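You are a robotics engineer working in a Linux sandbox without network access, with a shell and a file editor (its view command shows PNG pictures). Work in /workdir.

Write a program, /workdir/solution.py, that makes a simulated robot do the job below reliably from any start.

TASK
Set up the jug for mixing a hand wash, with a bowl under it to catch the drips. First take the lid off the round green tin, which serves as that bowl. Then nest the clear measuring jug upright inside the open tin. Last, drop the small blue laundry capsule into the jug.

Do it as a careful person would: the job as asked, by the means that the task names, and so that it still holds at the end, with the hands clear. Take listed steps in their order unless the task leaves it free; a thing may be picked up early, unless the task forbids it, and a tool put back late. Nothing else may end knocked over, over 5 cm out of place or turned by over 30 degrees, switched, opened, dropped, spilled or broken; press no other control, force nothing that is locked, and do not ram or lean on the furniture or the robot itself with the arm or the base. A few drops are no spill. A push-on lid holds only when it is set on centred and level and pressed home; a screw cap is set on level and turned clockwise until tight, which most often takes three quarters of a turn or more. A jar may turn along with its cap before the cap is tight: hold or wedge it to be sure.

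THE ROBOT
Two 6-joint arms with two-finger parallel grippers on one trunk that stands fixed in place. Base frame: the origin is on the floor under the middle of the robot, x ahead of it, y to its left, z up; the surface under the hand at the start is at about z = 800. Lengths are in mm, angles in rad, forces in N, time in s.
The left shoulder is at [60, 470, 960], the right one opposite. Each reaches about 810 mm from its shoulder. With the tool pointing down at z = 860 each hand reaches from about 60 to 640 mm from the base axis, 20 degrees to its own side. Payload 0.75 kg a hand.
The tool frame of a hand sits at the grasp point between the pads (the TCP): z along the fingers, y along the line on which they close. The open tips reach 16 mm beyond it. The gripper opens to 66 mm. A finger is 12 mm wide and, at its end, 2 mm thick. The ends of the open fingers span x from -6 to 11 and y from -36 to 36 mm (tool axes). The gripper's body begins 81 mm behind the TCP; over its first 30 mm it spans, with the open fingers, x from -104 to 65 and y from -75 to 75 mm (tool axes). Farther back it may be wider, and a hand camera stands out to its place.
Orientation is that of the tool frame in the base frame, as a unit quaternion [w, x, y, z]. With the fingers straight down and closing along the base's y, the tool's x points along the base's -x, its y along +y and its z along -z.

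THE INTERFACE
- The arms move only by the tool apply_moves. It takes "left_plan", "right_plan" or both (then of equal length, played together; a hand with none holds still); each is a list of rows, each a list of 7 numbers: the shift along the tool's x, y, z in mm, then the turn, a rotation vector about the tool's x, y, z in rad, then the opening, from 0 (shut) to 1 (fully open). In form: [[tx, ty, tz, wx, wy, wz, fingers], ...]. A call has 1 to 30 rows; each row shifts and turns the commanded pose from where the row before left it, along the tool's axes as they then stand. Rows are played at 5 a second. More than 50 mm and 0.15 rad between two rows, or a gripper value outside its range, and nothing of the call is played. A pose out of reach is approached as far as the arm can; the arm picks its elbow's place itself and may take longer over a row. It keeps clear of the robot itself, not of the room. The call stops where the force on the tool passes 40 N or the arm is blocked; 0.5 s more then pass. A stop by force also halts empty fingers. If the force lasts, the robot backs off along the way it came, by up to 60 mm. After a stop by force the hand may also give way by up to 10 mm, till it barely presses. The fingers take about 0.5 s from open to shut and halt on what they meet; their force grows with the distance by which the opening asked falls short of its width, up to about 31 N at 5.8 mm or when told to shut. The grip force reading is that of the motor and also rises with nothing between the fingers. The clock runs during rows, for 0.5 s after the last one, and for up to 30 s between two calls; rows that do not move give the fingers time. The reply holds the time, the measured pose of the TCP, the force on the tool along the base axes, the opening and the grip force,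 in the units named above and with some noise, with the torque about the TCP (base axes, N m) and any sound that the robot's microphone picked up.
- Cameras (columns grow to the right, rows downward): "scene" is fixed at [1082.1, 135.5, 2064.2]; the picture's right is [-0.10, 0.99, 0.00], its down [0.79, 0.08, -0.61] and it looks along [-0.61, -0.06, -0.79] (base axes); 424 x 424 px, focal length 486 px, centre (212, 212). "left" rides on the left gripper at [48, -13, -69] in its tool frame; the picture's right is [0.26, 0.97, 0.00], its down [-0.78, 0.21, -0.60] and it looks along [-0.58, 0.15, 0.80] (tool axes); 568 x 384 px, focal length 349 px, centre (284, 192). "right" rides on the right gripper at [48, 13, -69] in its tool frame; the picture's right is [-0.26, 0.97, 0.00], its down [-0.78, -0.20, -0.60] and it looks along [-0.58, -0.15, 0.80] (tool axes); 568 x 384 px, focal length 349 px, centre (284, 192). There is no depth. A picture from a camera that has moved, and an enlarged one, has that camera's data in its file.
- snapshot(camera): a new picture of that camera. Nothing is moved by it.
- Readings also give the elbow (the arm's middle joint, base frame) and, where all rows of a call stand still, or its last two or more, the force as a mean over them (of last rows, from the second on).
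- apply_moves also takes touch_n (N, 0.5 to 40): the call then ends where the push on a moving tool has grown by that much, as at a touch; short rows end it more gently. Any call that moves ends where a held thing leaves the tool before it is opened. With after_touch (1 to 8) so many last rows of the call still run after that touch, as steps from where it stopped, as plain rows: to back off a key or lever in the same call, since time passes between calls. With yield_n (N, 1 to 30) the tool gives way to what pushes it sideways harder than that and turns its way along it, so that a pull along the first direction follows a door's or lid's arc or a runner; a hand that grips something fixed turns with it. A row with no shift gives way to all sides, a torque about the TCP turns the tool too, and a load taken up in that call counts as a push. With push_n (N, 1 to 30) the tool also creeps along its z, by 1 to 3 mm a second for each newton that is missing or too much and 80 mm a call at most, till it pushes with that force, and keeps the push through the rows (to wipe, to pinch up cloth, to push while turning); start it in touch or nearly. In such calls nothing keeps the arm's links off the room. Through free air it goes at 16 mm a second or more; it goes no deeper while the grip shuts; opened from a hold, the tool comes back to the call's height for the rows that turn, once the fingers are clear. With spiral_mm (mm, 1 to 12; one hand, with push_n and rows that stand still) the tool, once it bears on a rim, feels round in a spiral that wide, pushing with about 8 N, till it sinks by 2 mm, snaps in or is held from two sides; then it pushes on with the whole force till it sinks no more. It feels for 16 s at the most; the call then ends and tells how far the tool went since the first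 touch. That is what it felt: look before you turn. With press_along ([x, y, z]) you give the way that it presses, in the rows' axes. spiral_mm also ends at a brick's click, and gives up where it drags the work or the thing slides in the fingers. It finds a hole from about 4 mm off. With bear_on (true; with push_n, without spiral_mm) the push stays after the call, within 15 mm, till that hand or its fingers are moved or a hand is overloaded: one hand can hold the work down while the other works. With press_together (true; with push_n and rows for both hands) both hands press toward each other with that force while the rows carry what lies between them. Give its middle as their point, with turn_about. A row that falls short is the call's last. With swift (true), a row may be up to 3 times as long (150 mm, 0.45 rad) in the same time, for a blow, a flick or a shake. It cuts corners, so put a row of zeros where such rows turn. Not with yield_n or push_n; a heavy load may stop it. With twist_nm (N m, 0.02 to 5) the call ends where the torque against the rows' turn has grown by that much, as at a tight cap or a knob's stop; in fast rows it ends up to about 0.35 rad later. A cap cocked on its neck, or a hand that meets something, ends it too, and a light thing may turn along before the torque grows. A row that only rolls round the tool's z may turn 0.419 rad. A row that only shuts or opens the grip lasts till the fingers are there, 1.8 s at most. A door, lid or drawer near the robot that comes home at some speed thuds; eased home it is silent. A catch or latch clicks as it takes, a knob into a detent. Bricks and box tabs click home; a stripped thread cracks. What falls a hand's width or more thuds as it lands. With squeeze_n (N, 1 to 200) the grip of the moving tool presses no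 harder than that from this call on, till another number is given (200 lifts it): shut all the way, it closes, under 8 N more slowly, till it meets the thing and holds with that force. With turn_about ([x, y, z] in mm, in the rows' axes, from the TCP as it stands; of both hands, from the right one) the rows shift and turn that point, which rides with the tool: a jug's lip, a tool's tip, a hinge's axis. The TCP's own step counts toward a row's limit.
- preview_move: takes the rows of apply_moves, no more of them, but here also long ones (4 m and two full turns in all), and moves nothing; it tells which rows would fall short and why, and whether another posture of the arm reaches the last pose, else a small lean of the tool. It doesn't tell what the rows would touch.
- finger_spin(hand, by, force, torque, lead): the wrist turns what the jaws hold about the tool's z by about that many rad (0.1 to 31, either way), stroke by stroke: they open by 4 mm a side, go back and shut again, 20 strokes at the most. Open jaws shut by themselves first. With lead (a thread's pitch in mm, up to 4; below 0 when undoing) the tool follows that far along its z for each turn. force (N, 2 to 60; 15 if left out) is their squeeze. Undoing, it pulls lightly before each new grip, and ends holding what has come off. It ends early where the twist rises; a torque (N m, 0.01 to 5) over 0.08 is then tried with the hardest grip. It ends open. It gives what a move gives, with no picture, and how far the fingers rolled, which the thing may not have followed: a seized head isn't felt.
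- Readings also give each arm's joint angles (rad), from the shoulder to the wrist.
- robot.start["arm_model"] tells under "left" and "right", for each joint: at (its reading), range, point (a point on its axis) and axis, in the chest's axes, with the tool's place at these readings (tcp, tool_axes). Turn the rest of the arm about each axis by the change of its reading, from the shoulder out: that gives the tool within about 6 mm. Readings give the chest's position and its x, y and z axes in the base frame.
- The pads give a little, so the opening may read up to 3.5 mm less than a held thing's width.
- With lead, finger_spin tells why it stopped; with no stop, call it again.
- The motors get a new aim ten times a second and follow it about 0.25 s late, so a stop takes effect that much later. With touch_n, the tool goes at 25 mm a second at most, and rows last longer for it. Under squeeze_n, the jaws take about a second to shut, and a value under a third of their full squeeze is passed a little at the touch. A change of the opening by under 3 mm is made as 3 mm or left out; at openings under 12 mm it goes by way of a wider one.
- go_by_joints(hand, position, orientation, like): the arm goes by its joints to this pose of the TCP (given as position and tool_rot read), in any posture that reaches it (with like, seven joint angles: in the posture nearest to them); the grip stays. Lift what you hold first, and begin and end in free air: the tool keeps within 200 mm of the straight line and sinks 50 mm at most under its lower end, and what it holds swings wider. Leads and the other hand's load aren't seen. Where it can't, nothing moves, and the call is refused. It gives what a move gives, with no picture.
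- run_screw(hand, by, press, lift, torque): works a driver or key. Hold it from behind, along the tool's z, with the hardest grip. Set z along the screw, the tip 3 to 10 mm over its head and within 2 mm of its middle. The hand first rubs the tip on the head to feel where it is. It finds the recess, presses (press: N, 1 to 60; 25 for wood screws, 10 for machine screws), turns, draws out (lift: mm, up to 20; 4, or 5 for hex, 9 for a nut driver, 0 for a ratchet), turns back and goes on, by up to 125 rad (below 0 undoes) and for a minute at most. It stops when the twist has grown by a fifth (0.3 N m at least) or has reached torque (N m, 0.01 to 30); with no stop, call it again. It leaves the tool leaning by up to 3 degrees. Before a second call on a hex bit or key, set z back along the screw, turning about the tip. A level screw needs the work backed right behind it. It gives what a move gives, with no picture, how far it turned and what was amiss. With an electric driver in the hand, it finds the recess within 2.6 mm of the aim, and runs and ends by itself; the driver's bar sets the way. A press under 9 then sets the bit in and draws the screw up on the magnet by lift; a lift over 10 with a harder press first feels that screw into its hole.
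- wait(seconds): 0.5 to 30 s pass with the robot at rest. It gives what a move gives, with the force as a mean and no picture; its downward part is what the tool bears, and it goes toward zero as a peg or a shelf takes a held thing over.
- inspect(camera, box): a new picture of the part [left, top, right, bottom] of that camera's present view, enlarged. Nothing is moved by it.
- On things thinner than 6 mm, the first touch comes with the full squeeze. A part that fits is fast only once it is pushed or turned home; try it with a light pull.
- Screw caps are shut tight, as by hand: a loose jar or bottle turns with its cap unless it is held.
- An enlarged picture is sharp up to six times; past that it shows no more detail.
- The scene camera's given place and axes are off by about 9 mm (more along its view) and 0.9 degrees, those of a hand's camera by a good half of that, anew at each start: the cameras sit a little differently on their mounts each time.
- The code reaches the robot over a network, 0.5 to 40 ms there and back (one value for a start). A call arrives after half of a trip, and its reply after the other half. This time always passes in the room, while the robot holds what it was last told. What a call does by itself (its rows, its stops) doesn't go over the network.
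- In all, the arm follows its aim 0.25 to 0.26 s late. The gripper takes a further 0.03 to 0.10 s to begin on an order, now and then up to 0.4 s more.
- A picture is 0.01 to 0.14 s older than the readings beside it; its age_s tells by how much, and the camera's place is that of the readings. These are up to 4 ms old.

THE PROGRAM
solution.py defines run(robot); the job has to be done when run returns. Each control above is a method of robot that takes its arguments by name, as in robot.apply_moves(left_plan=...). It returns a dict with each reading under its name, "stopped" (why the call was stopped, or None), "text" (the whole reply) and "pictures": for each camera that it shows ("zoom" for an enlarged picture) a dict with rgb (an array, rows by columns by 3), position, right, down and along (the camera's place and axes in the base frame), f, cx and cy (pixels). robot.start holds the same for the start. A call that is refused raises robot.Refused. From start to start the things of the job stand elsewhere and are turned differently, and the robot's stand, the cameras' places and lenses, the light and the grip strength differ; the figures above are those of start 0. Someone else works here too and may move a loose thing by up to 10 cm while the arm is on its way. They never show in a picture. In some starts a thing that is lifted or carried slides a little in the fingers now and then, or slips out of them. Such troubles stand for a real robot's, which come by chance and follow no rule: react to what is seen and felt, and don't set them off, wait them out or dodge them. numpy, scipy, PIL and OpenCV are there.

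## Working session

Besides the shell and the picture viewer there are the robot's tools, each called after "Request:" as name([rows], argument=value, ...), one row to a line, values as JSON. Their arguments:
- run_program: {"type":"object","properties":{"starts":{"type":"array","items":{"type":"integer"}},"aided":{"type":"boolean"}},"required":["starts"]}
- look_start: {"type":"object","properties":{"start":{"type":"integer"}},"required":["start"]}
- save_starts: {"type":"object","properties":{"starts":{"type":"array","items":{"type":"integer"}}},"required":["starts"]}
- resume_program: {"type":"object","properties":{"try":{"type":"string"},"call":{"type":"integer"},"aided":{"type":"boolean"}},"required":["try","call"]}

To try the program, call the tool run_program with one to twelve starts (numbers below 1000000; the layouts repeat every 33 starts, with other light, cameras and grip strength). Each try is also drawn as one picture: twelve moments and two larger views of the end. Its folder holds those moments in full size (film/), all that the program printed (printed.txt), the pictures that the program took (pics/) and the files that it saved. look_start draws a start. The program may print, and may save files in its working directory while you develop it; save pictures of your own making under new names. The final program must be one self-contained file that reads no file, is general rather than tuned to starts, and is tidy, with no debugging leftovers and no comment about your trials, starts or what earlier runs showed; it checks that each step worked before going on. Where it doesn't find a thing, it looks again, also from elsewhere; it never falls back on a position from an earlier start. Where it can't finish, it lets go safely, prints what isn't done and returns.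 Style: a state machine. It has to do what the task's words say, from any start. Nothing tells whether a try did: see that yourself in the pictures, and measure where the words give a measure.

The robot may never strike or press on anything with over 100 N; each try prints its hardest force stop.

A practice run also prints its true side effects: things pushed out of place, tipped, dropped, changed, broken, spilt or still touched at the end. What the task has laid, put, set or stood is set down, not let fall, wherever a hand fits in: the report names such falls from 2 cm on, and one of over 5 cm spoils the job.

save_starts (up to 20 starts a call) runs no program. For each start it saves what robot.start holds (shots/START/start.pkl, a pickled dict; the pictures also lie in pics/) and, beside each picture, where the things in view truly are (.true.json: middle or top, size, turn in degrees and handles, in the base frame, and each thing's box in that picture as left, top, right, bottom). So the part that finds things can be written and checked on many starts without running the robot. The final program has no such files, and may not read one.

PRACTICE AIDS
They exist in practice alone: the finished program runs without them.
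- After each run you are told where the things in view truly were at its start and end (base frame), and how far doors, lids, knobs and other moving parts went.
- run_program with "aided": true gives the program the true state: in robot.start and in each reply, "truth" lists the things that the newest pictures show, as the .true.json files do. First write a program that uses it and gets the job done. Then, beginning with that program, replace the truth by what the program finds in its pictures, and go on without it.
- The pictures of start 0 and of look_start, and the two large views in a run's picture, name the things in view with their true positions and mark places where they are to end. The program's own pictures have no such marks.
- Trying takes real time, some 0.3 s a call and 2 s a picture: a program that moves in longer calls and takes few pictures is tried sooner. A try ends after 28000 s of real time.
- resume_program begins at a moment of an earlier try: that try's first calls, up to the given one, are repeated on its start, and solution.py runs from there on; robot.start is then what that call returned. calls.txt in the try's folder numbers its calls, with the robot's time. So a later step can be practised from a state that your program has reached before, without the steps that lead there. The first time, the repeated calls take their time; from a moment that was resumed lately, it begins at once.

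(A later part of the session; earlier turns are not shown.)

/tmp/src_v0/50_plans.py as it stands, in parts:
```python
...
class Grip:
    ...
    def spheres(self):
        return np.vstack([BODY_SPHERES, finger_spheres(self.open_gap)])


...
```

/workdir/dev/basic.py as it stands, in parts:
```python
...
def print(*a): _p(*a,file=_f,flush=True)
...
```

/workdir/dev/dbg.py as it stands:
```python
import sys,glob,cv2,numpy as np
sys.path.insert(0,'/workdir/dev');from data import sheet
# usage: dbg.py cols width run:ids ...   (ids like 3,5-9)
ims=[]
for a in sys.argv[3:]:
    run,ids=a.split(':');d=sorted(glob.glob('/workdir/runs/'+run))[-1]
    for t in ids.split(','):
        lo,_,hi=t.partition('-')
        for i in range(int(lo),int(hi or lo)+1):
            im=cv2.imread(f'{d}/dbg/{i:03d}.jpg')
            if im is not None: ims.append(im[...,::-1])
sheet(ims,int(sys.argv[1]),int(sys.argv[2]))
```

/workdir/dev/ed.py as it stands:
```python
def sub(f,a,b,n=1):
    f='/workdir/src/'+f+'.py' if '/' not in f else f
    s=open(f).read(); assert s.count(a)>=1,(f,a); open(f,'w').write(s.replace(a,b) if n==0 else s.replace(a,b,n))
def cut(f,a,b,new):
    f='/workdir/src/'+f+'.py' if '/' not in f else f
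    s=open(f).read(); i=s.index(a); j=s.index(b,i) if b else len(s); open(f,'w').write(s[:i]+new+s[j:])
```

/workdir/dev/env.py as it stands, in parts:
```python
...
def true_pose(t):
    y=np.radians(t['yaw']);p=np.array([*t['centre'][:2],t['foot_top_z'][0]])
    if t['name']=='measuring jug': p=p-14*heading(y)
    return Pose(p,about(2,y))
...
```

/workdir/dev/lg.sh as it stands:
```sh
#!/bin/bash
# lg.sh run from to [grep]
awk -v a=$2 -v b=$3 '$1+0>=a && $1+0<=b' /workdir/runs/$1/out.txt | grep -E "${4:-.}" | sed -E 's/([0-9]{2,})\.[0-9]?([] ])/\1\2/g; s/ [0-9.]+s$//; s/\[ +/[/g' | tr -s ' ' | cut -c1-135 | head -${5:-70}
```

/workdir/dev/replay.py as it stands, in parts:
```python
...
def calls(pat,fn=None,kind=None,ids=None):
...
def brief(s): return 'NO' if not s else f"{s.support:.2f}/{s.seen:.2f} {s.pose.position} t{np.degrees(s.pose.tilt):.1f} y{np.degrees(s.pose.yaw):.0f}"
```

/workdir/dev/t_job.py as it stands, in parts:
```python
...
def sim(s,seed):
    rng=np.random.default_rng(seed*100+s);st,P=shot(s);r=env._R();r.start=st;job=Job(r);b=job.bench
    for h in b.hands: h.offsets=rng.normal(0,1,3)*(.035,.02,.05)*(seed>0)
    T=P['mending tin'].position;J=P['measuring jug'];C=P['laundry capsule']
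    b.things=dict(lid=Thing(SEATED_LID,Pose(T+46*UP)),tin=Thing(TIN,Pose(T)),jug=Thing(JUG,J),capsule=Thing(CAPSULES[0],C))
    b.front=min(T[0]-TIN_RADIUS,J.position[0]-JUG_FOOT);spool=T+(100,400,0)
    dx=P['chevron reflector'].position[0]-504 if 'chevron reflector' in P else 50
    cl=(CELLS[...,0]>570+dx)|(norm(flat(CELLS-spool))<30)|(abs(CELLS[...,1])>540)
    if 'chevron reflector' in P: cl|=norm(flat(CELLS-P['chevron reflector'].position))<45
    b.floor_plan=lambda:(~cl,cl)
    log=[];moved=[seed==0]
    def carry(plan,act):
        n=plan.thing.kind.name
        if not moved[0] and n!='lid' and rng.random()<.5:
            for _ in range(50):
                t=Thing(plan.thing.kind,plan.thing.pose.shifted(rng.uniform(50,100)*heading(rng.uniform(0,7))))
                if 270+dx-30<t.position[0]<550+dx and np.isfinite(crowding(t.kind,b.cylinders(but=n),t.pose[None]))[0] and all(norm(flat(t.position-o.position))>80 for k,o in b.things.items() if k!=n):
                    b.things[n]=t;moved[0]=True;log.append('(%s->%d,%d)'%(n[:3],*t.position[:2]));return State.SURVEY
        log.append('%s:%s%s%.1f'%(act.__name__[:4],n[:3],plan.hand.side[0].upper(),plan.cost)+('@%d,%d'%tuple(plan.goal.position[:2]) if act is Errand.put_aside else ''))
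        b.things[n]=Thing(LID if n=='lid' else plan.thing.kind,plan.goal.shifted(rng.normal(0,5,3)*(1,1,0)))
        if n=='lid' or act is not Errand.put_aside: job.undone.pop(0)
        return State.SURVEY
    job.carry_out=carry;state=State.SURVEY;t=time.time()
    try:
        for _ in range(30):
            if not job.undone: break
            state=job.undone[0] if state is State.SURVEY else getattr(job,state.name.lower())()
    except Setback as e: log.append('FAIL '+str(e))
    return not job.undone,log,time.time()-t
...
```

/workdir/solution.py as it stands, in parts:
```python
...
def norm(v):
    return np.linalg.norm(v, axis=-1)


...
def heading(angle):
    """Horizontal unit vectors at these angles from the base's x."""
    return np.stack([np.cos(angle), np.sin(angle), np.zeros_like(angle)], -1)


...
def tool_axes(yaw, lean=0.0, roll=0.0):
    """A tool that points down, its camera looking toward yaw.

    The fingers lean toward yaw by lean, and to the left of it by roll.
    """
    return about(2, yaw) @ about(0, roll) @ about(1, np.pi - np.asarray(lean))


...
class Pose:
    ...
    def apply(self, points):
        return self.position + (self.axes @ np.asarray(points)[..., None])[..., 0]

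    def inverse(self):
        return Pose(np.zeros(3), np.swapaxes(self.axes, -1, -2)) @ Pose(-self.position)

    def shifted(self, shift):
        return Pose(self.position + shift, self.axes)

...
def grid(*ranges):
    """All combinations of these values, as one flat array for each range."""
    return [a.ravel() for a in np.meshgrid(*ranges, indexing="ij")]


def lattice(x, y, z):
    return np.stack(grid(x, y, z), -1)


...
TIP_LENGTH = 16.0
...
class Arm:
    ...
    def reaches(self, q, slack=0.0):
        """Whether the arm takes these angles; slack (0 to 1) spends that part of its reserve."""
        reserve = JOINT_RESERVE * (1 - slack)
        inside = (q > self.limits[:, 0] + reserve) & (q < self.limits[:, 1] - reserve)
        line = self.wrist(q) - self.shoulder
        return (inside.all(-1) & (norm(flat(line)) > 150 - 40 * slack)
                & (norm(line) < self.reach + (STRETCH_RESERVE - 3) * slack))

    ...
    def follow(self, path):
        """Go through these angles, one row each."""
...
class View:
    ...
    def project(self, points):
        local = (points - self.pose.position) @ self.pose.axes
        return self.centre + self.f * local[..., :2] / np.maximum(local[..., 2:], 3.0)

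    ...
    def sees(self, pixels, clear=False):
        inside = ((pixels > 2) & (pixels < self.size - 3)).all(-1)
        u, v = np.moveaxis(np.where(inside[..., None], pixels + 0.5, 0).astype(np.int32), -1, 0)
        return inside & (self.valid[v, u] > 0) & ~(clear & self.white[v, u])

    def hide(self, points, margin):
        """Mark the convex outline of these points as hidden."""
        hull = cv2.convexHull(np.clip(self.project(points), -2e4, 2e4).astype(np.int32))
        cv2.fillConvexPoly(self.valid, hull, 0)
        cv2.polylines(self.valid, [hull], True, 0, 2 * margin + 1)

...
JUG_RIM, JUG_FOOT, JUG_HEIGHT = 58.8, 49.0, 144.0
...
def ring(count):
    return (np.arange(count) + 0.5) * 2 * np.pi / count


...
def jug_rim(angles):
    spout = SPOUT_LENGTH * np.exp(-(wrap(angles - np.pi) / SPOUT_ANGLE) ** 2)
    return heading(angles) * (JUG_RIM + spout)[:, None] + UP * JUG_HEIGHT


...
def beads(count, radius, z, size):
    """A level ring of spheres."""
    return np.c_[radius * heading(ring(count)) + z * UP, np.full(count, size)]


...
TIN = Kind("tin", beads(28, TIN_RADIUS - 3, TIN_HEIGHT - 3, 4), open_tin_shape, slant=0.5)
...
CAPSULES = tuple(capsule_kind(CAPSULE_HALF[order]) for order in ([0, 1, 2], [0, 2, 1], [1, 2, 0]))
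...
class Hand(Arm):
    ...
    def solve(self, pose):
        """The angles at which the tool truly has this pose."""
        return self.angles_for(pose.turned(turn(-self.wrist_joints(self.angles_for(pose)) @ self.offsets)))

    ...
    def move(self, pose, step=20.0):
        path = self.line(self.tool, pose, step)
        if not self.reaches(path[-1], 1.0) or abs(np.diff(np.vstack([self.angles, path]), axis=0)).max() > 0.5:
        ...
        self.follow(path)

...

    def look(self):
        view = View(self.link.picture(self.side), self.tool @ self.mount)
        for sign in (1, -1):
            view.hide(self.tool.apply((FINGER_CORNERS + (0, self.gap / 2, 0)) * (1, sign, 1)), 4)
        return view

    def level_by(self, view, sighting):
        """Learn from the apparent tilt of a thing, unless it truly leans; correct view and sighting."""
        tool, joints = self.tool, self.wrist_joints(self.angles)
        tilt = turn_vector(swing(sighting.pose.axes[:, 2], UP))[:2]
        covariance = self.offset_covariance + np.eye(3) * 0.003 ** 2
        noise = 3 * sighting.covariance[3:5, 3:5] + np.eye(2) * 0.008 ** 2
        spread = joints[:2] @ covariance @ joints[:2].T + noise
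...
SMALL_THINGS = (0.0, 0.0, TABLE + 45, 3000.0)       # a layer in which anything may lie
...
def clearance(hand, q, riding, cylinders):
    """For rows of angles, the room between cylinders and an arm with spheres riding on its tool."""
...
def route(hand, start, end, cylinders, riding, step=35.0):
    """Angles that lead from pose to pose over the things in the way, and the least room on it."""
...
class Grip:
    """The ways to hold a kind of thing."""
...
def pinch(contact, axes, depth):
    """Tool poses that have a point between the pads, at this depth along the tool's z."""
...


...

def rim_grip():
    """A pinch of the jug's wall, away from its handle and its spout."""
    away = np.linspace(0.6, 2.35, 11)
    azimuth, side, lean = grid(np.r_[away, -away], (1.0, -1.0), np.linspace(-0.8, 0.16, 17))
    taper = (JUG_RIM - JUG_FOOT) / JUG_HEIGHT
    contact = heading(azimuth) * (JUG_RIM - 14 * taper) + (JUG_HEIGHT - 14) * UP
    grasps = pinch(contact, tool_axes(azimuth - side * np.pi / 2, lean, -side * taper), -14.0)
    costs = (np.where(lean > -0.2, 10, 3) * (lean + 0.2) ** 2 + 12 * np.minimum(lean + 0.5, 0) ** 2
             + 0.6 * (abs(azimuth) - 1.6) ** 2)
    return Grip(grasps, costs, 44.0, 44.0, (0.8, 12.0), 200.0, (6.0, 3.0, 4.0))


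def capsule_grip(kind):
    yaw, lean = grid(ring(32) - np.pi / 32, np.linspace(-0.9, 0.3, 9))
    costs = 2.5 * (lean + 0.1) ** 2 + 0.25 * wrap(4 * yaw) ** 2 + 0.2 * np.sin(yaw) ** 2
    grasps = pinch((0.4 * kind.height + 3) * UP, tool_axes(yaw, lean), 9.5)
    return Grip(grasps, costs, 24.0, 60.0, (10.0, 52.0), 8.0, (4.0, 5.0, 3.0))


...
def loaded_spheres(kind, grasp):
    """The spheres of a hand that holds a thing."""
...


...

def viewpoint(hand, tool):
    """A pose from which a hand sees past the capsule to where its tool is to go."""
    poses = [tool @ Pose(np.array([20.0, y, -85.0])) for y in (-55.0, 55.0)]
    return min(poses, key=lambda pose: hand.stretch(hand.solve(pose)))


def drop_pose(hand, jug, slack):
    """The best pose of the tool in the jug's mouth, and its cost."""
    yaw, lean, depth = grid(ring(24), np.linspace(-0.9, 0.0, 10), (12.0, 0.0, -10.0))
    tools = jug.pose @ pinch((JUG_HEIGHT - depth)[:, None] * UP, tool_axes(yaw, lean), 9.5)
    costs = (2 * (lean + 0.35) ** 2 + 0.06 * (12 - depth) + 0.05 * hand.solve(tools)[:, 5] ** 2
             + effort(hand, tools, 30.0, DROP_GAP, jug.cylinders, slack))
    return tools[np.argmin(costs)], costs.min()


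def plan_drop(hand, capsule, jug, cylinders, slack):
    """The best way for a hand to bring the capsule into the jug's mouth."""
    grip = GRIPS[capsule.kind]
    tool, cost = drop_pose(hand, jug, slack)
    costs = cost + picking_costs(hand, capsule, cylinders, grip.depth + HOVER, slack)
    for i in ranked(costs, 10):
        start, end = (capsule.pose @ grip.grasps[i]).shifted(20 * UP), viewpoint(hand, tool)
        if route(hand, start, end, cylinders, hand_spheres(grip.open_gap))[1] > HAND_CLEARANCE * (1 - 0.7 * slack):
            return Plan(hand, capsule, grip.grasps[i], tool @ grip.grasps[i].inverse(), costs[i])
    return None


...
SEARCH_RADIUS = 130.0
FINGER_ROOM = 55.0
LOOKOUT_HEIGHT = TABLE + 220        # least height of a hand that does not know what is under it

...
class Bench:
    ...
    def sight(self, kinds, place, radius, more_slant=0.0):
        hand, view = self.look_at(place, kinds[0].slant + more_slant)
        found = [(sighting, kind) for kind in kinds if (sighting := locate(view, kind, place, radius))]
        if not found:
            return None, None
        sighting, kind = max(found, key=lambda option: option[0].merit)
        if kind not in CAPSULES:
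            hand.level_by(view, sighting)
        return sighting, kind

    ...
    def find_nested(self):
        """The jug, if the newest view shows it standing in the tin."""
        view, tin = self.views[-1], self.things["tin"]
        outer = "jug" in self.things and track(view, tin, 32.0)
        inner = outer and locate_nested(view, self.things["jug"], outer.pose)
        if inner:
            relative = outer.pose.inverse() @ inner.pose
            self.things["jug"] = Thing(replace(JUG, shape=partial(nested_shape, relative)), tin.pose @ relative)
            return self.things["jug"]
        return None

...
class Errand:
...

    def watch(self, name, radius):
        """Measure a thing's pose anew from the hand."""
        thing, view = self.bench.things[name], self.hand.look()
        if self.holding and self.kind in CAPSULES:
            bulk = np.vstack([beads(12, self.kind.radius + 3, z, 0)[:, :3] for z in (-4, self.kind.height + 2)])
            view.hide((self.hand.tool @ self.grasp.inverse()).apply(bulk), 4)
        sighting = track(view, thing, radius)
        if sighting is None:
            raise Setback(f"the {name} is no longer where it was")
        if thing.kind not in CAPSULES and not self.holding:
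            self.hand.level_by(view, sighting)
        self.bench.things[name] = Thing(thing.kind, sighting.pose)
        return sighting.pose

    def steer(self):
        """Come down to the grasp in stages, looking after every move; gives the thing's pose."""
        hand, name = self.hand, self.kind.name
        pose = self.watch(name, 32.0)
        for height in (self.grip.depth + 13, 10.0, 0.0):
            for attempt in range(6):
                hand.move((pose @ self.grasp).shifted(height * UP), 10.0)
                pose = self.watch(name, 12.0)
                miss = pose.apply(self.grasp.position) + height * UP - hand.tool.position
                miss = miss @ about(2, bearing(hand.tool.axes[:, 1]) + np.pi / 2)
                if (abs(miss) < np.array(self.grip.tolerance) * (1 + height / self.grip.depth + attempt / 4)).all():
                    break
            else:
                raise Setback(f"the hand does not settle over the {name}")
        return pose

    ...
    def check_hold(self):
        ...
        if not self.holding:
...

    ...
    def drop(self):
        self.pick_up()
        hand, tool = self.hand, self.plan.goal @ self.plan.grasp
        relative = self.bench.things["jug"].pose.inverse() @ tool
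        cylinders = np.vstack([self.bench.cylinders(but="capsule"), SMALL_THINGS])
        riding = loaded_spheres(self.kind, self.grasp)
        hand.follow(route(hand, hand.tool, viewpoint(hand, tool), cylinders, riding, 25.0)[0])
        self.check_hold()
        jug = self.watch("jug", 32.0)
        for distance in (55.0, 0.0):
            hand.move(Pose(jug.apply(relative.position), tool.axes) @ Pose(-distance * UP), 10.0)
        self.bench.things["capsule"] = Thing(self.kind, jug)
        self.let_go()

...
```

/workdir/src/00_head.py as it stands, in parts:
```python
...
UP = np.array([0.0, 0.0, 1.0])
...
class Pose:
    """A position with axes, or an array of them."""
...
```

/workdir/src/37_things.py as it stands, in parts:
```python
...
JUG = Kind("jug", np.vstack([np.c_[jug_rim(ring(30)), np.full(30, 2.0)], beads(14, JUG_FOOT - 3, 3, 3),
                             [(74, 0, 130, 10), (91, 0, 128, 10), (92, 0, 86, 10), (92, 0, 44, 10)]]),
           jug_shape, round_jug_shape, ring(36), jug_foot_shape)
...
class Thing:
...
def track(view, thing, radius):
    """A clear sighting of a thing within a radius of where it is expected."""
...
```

View /workdir/v/a.png

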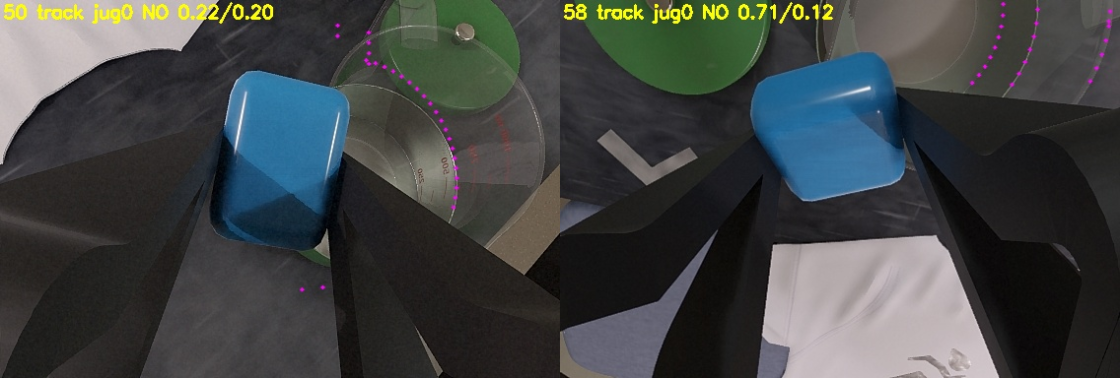

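```bash
cd /workdir && dev/lg.sh 018_start102 96 146 "PLAN|nested|track jug|locate tin|fly|track cap" 30; cd dev; cat > /tmp/x.py <<'E'
from replay import *
for id,v,fn,a,e in calls('018_start102','track','jug',[50]):
    J=true_pose(e['truth']['measuring jug']);T=true_pose(e['truth']['mending tin'])
    K=replace(JUG,shape=partial(nested_shape,Pose(J.position-T.position+3*UP,J.axes)))
    print(a[0].position,J.position)
    for r in (32,45,60): print(brief(track(v,Thing(K,a[0].pose),r)))
E
python3 - </tmp/x.py; cd ..; for r in runs/01[5-8]*; do awk '/PLAN/{f=1} f&&/ track .* ok /{print; f=0}' $r/out.txt; done | sed 's/.*err \[//; s/\].*//' | awk '{print int(sqrt($1*$1+$2*$2+$3*$3))}' | sort -rn | head -8 | tr '\n' ' '; grep -h " locate .* ok " runs/018*/out.txt | grep -v capsule| sed 's/.*err \[//; s/\].*//' | awk '{print int(sqrt($1*$1+$2*$2))}' | sort -rn | head -12 | tr '\n' ' ';  grep -h " locate capsule0 ok 0.[89]" runs/018*/out.txt | sed 's/.*err \[//; s/\].*//' | awk '{print int(sqrt($1*$1+$2*$2))}' | sort -rn | head -12 | tr '\n' ' '
```

```text
96 PLAN drop capsule left cost 6.0 lean -0.60 az -11 goal [377 -143 950] q [-0.9 1.1 0.8 0.4 0.6 2.6] offs [-3. 1.5 -1.6]
98 fly r [279 -500 1150] miss [-0.5 1.3 2.4] q [-0.1 -0.2 1.5 -0.1 1.9 -0.1]
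100 fly l [497 -30 876 ] miss [-0.6 -0.2 0.7] q [-0.9 1. 0.8 0.4 0.7 2.6]
102 #46 track capsule0 ok 0.93/0.94 [494 -59 807] tilt 0.3 yaw 160 err [-7.2 -19 7.3]
104 #47 track capsule0 ok 0.94/1.00 [493 -58 806] tilt 0.5 yaw 160 err [-8.4 -18 6.1]
106 #48 track capsule0 ok 0.88/1.00 [493 -57 805] tilt 0.7 yaw 160 err [-8.7 -17 5.9]
108 #49 track capsule0 ok 0.91/1.00 [492 -57 806] tilt 1.2 yaw 160 err [-9.1 -17 6.1]
112 #50 track jug0 NO 0.22/0.20 [379 -125 806] tilt 4.3 yaw -42 err [9.5 22 2.2]
130 fly l [279 499 1150] miss [1.7 0.7 1.8] q [0.1 -0.2 1.5 0.1 1.9 0.1]
131 fly r [396 -351 1055 ] miss [-1. -0.6 1.2] q [0.3 0.5 1.1 0. 2. -0.1]
133 fly r [298 -231 1025] miss [1.9 -2. 1.8] q [0.8 0.2 1.5 0. 1.5 -0.2]
134 #53 locate tin0 ok 0.80/1.00 [376 -146 794 ] tilt 0.6 yaw -0 err [6.4 0.7 -6. ]
134 #55 locate_nested jug0 ok 0.79/0.97 [374 -148 801] tilt 0.2 yaw -42 err [4.7 -0.6 -2.5]
135 fly r [485 -57 1056 ] miss [-1.5 0.1 1.1] q [0.8 0.7 0.8 0. 1.2 2.6]
136 PLAN drop capsule right cost 4.1 lean 0.30 az 79 goal [371 -151 929] q [0.8 1.1 0.7 -0.1 1. -0.1] offs [5. -1. 2.5]
138 fly r [504 -36 879] miss [-0. -1.2 -1.2] q [0.8 1.1 0.6 -0.1 1.2 -0.1]
140 #59 track capsule0 ok 0.91/0.62 [505 -37 794] tilt 0.2 yaw 149 err [2.9 2.5 -5.4]
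142 #60 track capsule0 ok 0.87/0.78 [506 -37 794] tilt 0.3 yaw 150 err [3. 2.2 -5.5]
144 #61 track capsule0 ok 0.73/1.00 [505 -37 794] tilt 0.5 yaw 150 err [2. 2.6 -5.2]
146 #62 track capsule0 ok 0.70/0.97 [505 -36 794] tilt 0.4 yaw 150 err [2. 3.1 -5.1]
[ 376.5 -140.3  807.5] [ 369.6 -147.6  804. ]
NO
0.86/0.38 [ 354.5 -174.2  822. ] t4.1 y-42
0.86/0.38 [ 354.5 -174.1  822. ] t4.1 y-42
60 22 15 11 10 10 10 10 25 22 19 19 17 16 14 13 12 12 11 10 19 7 6 6 6 5 5 5 5 5 4 4 
```

```bash
cd /workdir/dev && cat > /tmp/x.py <<'E'
from ed import *
cut('50_plans','def viewpoint(','def drop_pose','''def above_mouth(tool):
    """The pose from which the tool goes into the jug's mouth."""
    return (tool @ Pose(-30 * UP)).shifted(30 * UP)


def viewpoint(hand, view, tool, jug, riding):
    """The pose near one in the jug's mouth from which the camera sees most of the jug past its load."""
    view = copy(view)
    offsets = lattice((-10.0, 20.0, 50.0, 80.0), (-70.0, -45.0, 45.0, 70.0), (-65.0, -90.0, -120.0))
    poses = tool @ Pose(offsets, np.tile(np.eye(3), (len(offsets), 1, 1)))
    rims = jug.pose.apply(np.vstack([jug_rim(ring(28)), TIN.spheres[:, :3]]))
    q = hand.solve(poses)
    costs = 0.002 * norm(offsets) + ~hand.reaches(q) + 2 * (clearance(hand, q, riding, jug.cylinders) < 32)
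    for i in range(len(costs)):
        view.pose = poses[i] @ hand.mount
        costs[i] -= view.sees(view.project(rims)).mean()
    return poses[np.argmin(costs)]


''')
sub('50_plans','''shifted(20 * UP), viewpoint(hand, tool)''','''shifted(20 * UP), above_mouth(tool)''')
cut('50_plans','def rim_grip','def capsule_grip','''def rim_grip():
    """A pinch of the jug's wall, away from its handle and its spout.

    The more the flat fingers lean, the less deep they fit along the curved wall.
    """
    away = np.linspace(0.6, 2.35, 11)
    azimuth, side, lean = grid(np.r_[away, -away], (1.0, -1.0), np.linspace(-0.68, 0.16, 15))
    taper, yaw = (JUG_RIM - JUG_FOOT) / JUG_HEIGHT, azimuth - side * np.pi / 2
    depth = np.interp(lean, (-0.68, -0.56, -0.4), (27.0, 35.0, 44.0))[:, None]
    ahead = np.interp(lean, (-0.68, -0.4, 0.16), (19.0, 15.0, -5.0))[:, None]
    tips = heading(azimuth) * (JUG_RIM - depth * taper) + (JUG_HEIGHT - depth) * UP - ahead * heading(yaw)
    costs = (np.where(lean > -0.2, 10, 3) * (lean + 0.2) ** 2 + 25 * np.minimum(lean + 0.45, 0) ** 2
             + 0.6 * (abs(azimuth) - 1.6) ** 2)
    return Grip(pinch(tips, tool_axes(yaw, lean, -side * taper), TIP_LENGTH), costs,
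                44.0, 44.0, (0.8, 14.0), 200.0, (6.0, 3.0, 4.0))


''')
cut('70_errand','    def watch(self','        if sighting is None:','''    def look(self):
        view = self.hand.look()
        if self.holding and self.kind in CAPSULES:
            bulk = np.vstack([beads(12, self.kind.radius + 3, z, 0)[:, :3] for z in (-4, self.kind.height + 2)])
            view.hide((self.hand.tool @ self.grasp.inverse()).apply(bulk), 4)
        return view

    def watch(self, name, radius):
        """Measure a thing's pose anew from the hand."""
        thing, view = self.bench.things[name], self.look()
        sighting = track(view, thing, radius)
''')
sub('70_errand',' not in CAPSULES and not self.holding:',' not in CAPSULES:')
sub('70_errand','self.watch(name, 32.0)','self.watch(name, HAND_ERROR)')
sub('70_errand','track(view, tin, 32.0)','track(view, tin, HAND_ERROR)')
sub('60_bench','track(view, tin, 32.0)','track(view, tin, HAND_ERROR)')
sub('60_bench','FINGER_ROOM = 55.0\n','HAND_ERROR = 50.0                   # by this much two views may differ on where a thing is\nFINGER_ROOM = 55.0\n')
cut('70_errand','''        relative = self.bench.things["jug"].pose.inverse()''','''        self.bench.things["capsule"] =''','''        jug = self.bench.things["jug"]
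        relative = jug.pose.inverse() @ tool
        cylinders = np.vstack([self.bench.cylinders(but="capsule"), SMALL_THINGS])
        riding = loaded_spheres(self.kind, self.grasp)
        hand.follow(route(hand, hand.tool, viewpoint(hand, self.look(), tool, jug, riding), cylinders, riding, 25.0)[0])
        self.check_hold()
        tool = Pose(self.watch("jug", HAND_ERROR).apply(relative.position), tool.axes)
        for pose in (above_mouth(tool), tool):
            hand.move(pose, 10.0)
''')
sub('70_errand','Thing(self.kind, jug)','Thing(self.kind, jug.pose)')
E
python3 - < /tmp/x.py; cd ..; cat src/*.py dev/t_debug.py > solution.py; cd dev; timeout 500 python3 t_job.py '[0]'
```

```text
0 16 put_:lidR0.0@380,-320 put_:jugL0.7@350,40 nest:jugR0.3 drop:capL5.5 7s
0 18 put_:lidR0.0@440,-340 put_:jugL0.7@390,20 put_:capR7.3@560,-480 nest:jugR0.3 drop:capR1.4 5s
0 25 put_:lidR0.2@500,-290 put_:jugL4.5@440,70 nest:jugR2.1 drop:capL4.7 6s
0 26 put_:lidR0.2@500,-220 put_:capR8.0@540,-420 nest:jugL0.8 drop:capR2.0 3s
0 of 33 failed
```

```bash
cd /workdir && grep -h -B4 "!!.*left the tool" runs/01[2-8]*/out.txt | grep -v "#" | cut -c1-110; cat dev/held.py; head -3 runs/018_start129/calls.txt | cut -c1-150; sed -n 82,86p runs/018_start129/calls.txt | cut -c1-100
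```

```text
72   grip 0.0 3.7 [300.6 245.3 930.2]
73   move l [300.6 245.3 948.2] miss [-0.4 -0.1 -1.8] F [  0.3  -0.8 -10.6] gap 3.5 str 372
75   !! ['stopped in row 7 (left hand): the held thing left the tool; the commanded pose is now the measured o
--
69   move r [495.6 -20.5 825.8] miss [ 0.2  0.8 -0. ] F [ 1.4 -0.2  4.9] gap 59.8 str 572
71   move r [495.6 -20.  816.1] miss [-0.3 -0.3 -1.4] F [-6.4 -5.1  7.6] gap 59.5 str 571
73   !! ['stopped in row 6 (right hand): the held thing left the tool; the commanded pose is now the measured 
--
112   move r [333.9 -38.3 954. ] miss [-0.2  1.  -4.4] F [ -0.7   1.4 -10.5] gap 3.8 str 500
114   move r [ 333.3  -41.2 1032. ] miss [ 0.1  2.4 -2.3] F [  0.   -0.7 -10.3] gap 4.0 str 531
116   !! ['stopped in row 5 (right hand): the held thing left the tool; the commanded pose is now the measured
--
140   move r [371.8 -40.5 951.6] miss [1.4 0.8 1.5] F [  0.8   0.1 -10.9] gap 4.0 str 503
142   move r [ 371.1  -41.4 1032.1] miss [-0.3  0.5  4.3] F [ -2.5  -2.8 -10. ] gap 4.0 str 538
144   !! ['stopped in row 14 (right hand): the held thing left the tool; the commanded pose is now the measure
--
79   grip 0.0 10.8 [492.6 209.6 921.7]
80   move l [492.6 209.6 939.7] miss [ 1.1  0.3 -4.7] F [ 1.9  0.2 -8.8] gap 11.6 str 399
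82   !! ['stopped in row 8 (left hand): the held thing left the tool; the commanded pose is now the measured o
--
107   move r [466.4  26.2 817.1] miss [ 0.4 -0.5 -1.6] F [1.7 2.9 5.2] gap 59.7 str 538
109   grip 0.0 47.1 [467.6  25.4 815.3]
110   !! ['stopped in row 4 (right hand): the held thing left the tool; the commanded pose is now the measured
from env import *
for run in sorted(glob.glob('/workdir/runs/'+sys.argv[1])):
  ref=None;out=[]
  for e in entries(run):
    s=[s for s in SIDES if e['state'][s+'_finger_gap']<12]
    if not s:
        if out: print(os.path.basename(run),' '.join(out))
        ref=None;out=[];J0=e['truth'].get('measuring jug');continue
    s=s[0];T=tool_of(e['state'],s)
    if ref is None: ref=T.inverse().apply(np.array(J0['centre']));out.append('n%d %s g%.1f F%.0f'%(e['n'],s[0],e['state'][s+'_finger_gap'],e['state'][s+'_finger_force']))
    t=[t for t in e['reply'].get('truth',[]) if t['name']=='measuring jug']
    if e['name']=='snapshot' and t: out.append('%d:%s'%(t[0]['foot_top_z'][0]-800,(T.inverse().apply(np.array(t[0]['centre']))-ref).round().astype(int).tolist()))
    if e['reply'].get('stopped'): out.append('STOP g%.1f F%.0f'%(e['state'][s+'_finger_gap'],e['state'][s+'_finger_force']))
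1 3.0 s apply_moves
2 3.8 s go_by_joints
3 4.7 s apply_moves
82 138.6 s apply_moves
83 140.2 s apply_moves
84 142.9 s apply_moves
85 144.0 s apply_moves
86 149.9 s apply_moves
```

```bash
cd /workdir && dev/lg.sh 018_start134 94 111 "PLAN|move|grip|track cap|!!"; dev/lg.sh 016_start108 58 74 "PLAN|move|grip|track cap|!!"; for r in runs/01[678]*; do awk -v r=$r '/PLAN/{j=($4=="capsule"); if(j) printf "| %s l%s az%s: ",substr(r,15),$9,$11} j&&/grip 0.0/{printf "%s ",$4} j&&/move/&&($(NF-2)<55){printf "%s ",$(NF-2)}' $r/out.txt; done; python3 dev/dbg.py 3 500 '018_start134:47,49' '016_start108:27'
```

```text
99 PLAN drop capsule right cost 3.7 lean -0.60 az 146 goal [379 -165 928] q [1. 1.1 0.9 -0.5 0.6 -2.3] offs [-0.3 0.4 -0.4]
101 grip 60 59 [466 25 873]
102 #46 track capsule0 ok 0.94/1.00 [472 29 799] tilt 0.1 yaw 61 err [-1.2 -0.5 -0.2]
103 move r [466 26 854] miss [-0.5 -0.2 -3.5] F [-3.3 -2.9 3.2] gap 59 str 540
104 #47 track capsule0 ok 0.93/1.00 [472 29 799] tilt 0.3 yaw 61 err [-1.1 -0.5 -0.9]
105 move r [466 26 827 ] miss [0.5 -0.2 0.1] F [2.3 3.8 5.7] gap 59 str 539
106 #48 track capsule0 ok 0.91/1.00 [473 29 799] tilt 0.2 yaw 61 err [-1. -0.3 -0.8]
107 move r [466 26 817] miss [0.4 -0.5 -1.6] F [1.7 2.9 5.2] gap 59 str 538
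108 #49 track capsule0 ok 0.91/0.94 [472 29 799] tilt 0.3 yaw 61 err [-1.1 -0.2 -0.9]
109 grip 0.0 47 [467 25 815]
110 !! ['stopped in row 4 (right hand): the held thing left the tool; the commanded pose is now the measured one']
61 PLAN put_aside capsule right cost 11 lean -0.75 az -146 goal [440 -400 800] q [0.6 1.3 0.6 0.8 1.1 1.6] offs [-0.9 -1.1 -0.6]
63 grip 60 59 [501 -11 874]
64 #23 track capsule0 ok 0.94/1.00 [493 -12 799] tilt 0.0 yaw 70 err [1.3 -2.6 -0.3]
65 move r [495 -20 854] miss [-2.7 -3.6 -14] F [26 18 -5.2] gap 59 str 569
66 #24 track capsule0 ok 0.91/1.00 [493 -11 799] tilt 0.1 yaw 71 err [1.4 -1.7 -0.5]
67 move r [495 -19 854] miss [2.6 1.1 6.5] F [-4. -3.6 -7. ] gap 59 str 574
68 #25 track capsule0 ok 0.94/1.00 [493 -12 799 ] tilt 0.3 yaw 71 err [1.4 -2.4 -1. ]
69 move r [495 -20 825] miss [0.2 0.8 -0. ] F [1.4 -0.2 4.9] gap 59 str 572
70 #26 track capsule0 ok 0.93/1.00 [493 -11 799] tilt 0.4 yaw 71 err [1.3 -1.9 -0.7]
71 move r [495 -20 816] miss [-0.3 -0.3 -1.4] F [-6.4 -5.1 7.6] gap 59 str 571
72 #27 track capsule0 ok 0.92/1.00 [493 -11 799] tilt 0.7 yaw 71 err [1.6 -1.7 -0.3]
73 !! ['stopped in row 6 (right hand): the held thing left the tool; the commanded pose is now the measured one']
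74 grip 50 49 [498 -20 814]
| 104 l-0.30 az0: 29.9 29.9 29.9 29.9 | 106 l-0.60 az-112: 34.6 33.8 33.8 33.8 | 108 l-0.75 az-146: | 108 l-0.75 az180: 30.4 30.4 30.4 30.4 30.4 | 108 l-0.15 az180: 30.4 30.4 30.4 30.4 | 110 l-0.45 az-90: 35.1 35.1 35.1 35.1 | 119 l-0.60 az-79: 35.7 34.2 34.2 34.2 | 126 l-0.30 az101: 34.8 34.8 34.8 34.8 | 113 l0.15 az-11: 31.7 30.7 30.4 30.4 | 16 l-0.60 az-11: 31.5 31.7 29.9 29.9 | 102 l-0.60 az-11: 30.4 29.7 29.5 | 102 l0.30 az79: 35.2 33.7 33.4 33.4 | 124 l-0.45 az180: 30.8 29.7 29.7 29.7 | 132 l0.15 az0: 31.0 31.2 31.2 31.2 | 134 l-0.60 az146: 47.1 31.2 | 134 l-0.60 az180: 30.8 30.4 30.4 30.4 | 136 l-0.15 az180: 30.2 30.2 30.2 30.2 | 138 l0.30 az90: 34.3 33.7 33.7 | 138 l0.30 az90: 34.7 34.3 34.3 34.2 | 140 l-0.30 az180: 30.2 30.1 30.0 30.0 | 142 l-0.30 az180: | 142 l-0.00 az-90: 35.1 33.8 33.8 33.8 | 144 l-0.30 az180: 29.9 29.9 29.9 29.9 
```

View /workdir/v/a.png

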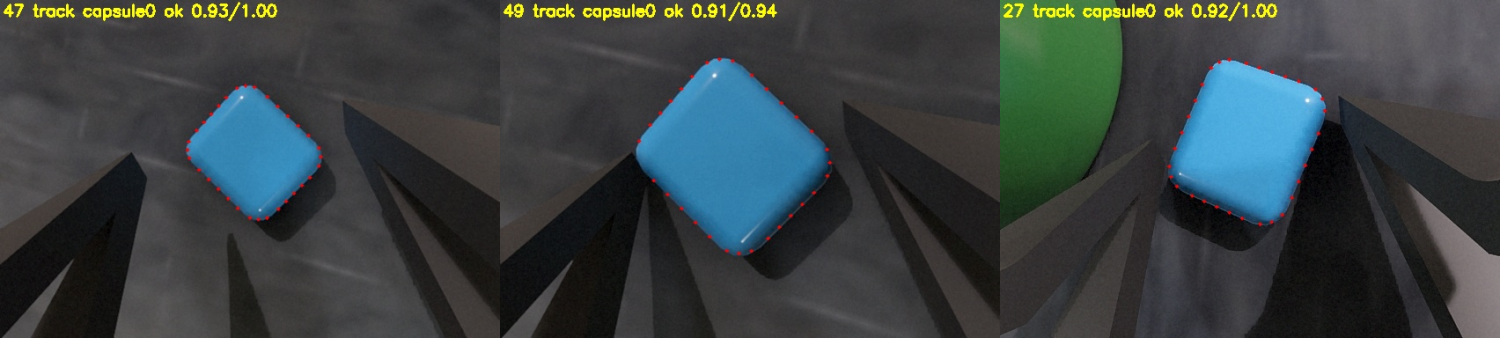

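```bash
cd /workdir; dev/lg.sh 018_start129 86 130 "locate jug" 12 | cut -c1-70; python3 dev/dbg.py 3 500 '018_start129:36-41'
```

```text
94 #36 locate jug0 NO 0.31/0.78 [523 148 810] tilt 8.2 yaw 40 err [0.2
98 #37 locate jug0 NO 0.22/0.78 [540 590 814] tilt 11 yaw -115 err [17
100 #38 locate jug0 NONE
102 #39 locate jug0 NO 0.54/0.37 [439 -11 813] tilt 8.3 yaw -25 err [-
104 #40 locate jug0 NO 0.45/0.15 [618 260 817] tilt 3.0 yaw -55 err [9
106 #41 locate jug0 NO 0.25/0.47 [246 -10 812] tilt 6.4 yaw 58 err [-2
108 #42 locate jug0 NO 0.23/0.38 [448 230 825] tilt 4.0 yaw 63 err [-7
112 #43 locate jug0 NO 0.36/0.75 [471 -78 815] tilt 8.0 yaw -108 err [
114 #44 locate jug0 NO 0.32/0.69 [411 -114 825] tilt 4.4 yaw 46 err [-
117 #45 locate jug0 NO 0.25/0.66 [533 590 821 ] tilt 11 yaw -95 err [1
119 #46 locate jug0 NO 0.35/0.54 [202 497 806] tilt 3.5 yaw -139 err [
122 #47 locate jug0 NO 0.21/0.77 [516 -401 794] tilt 2.2 yaw 72 err [-
```

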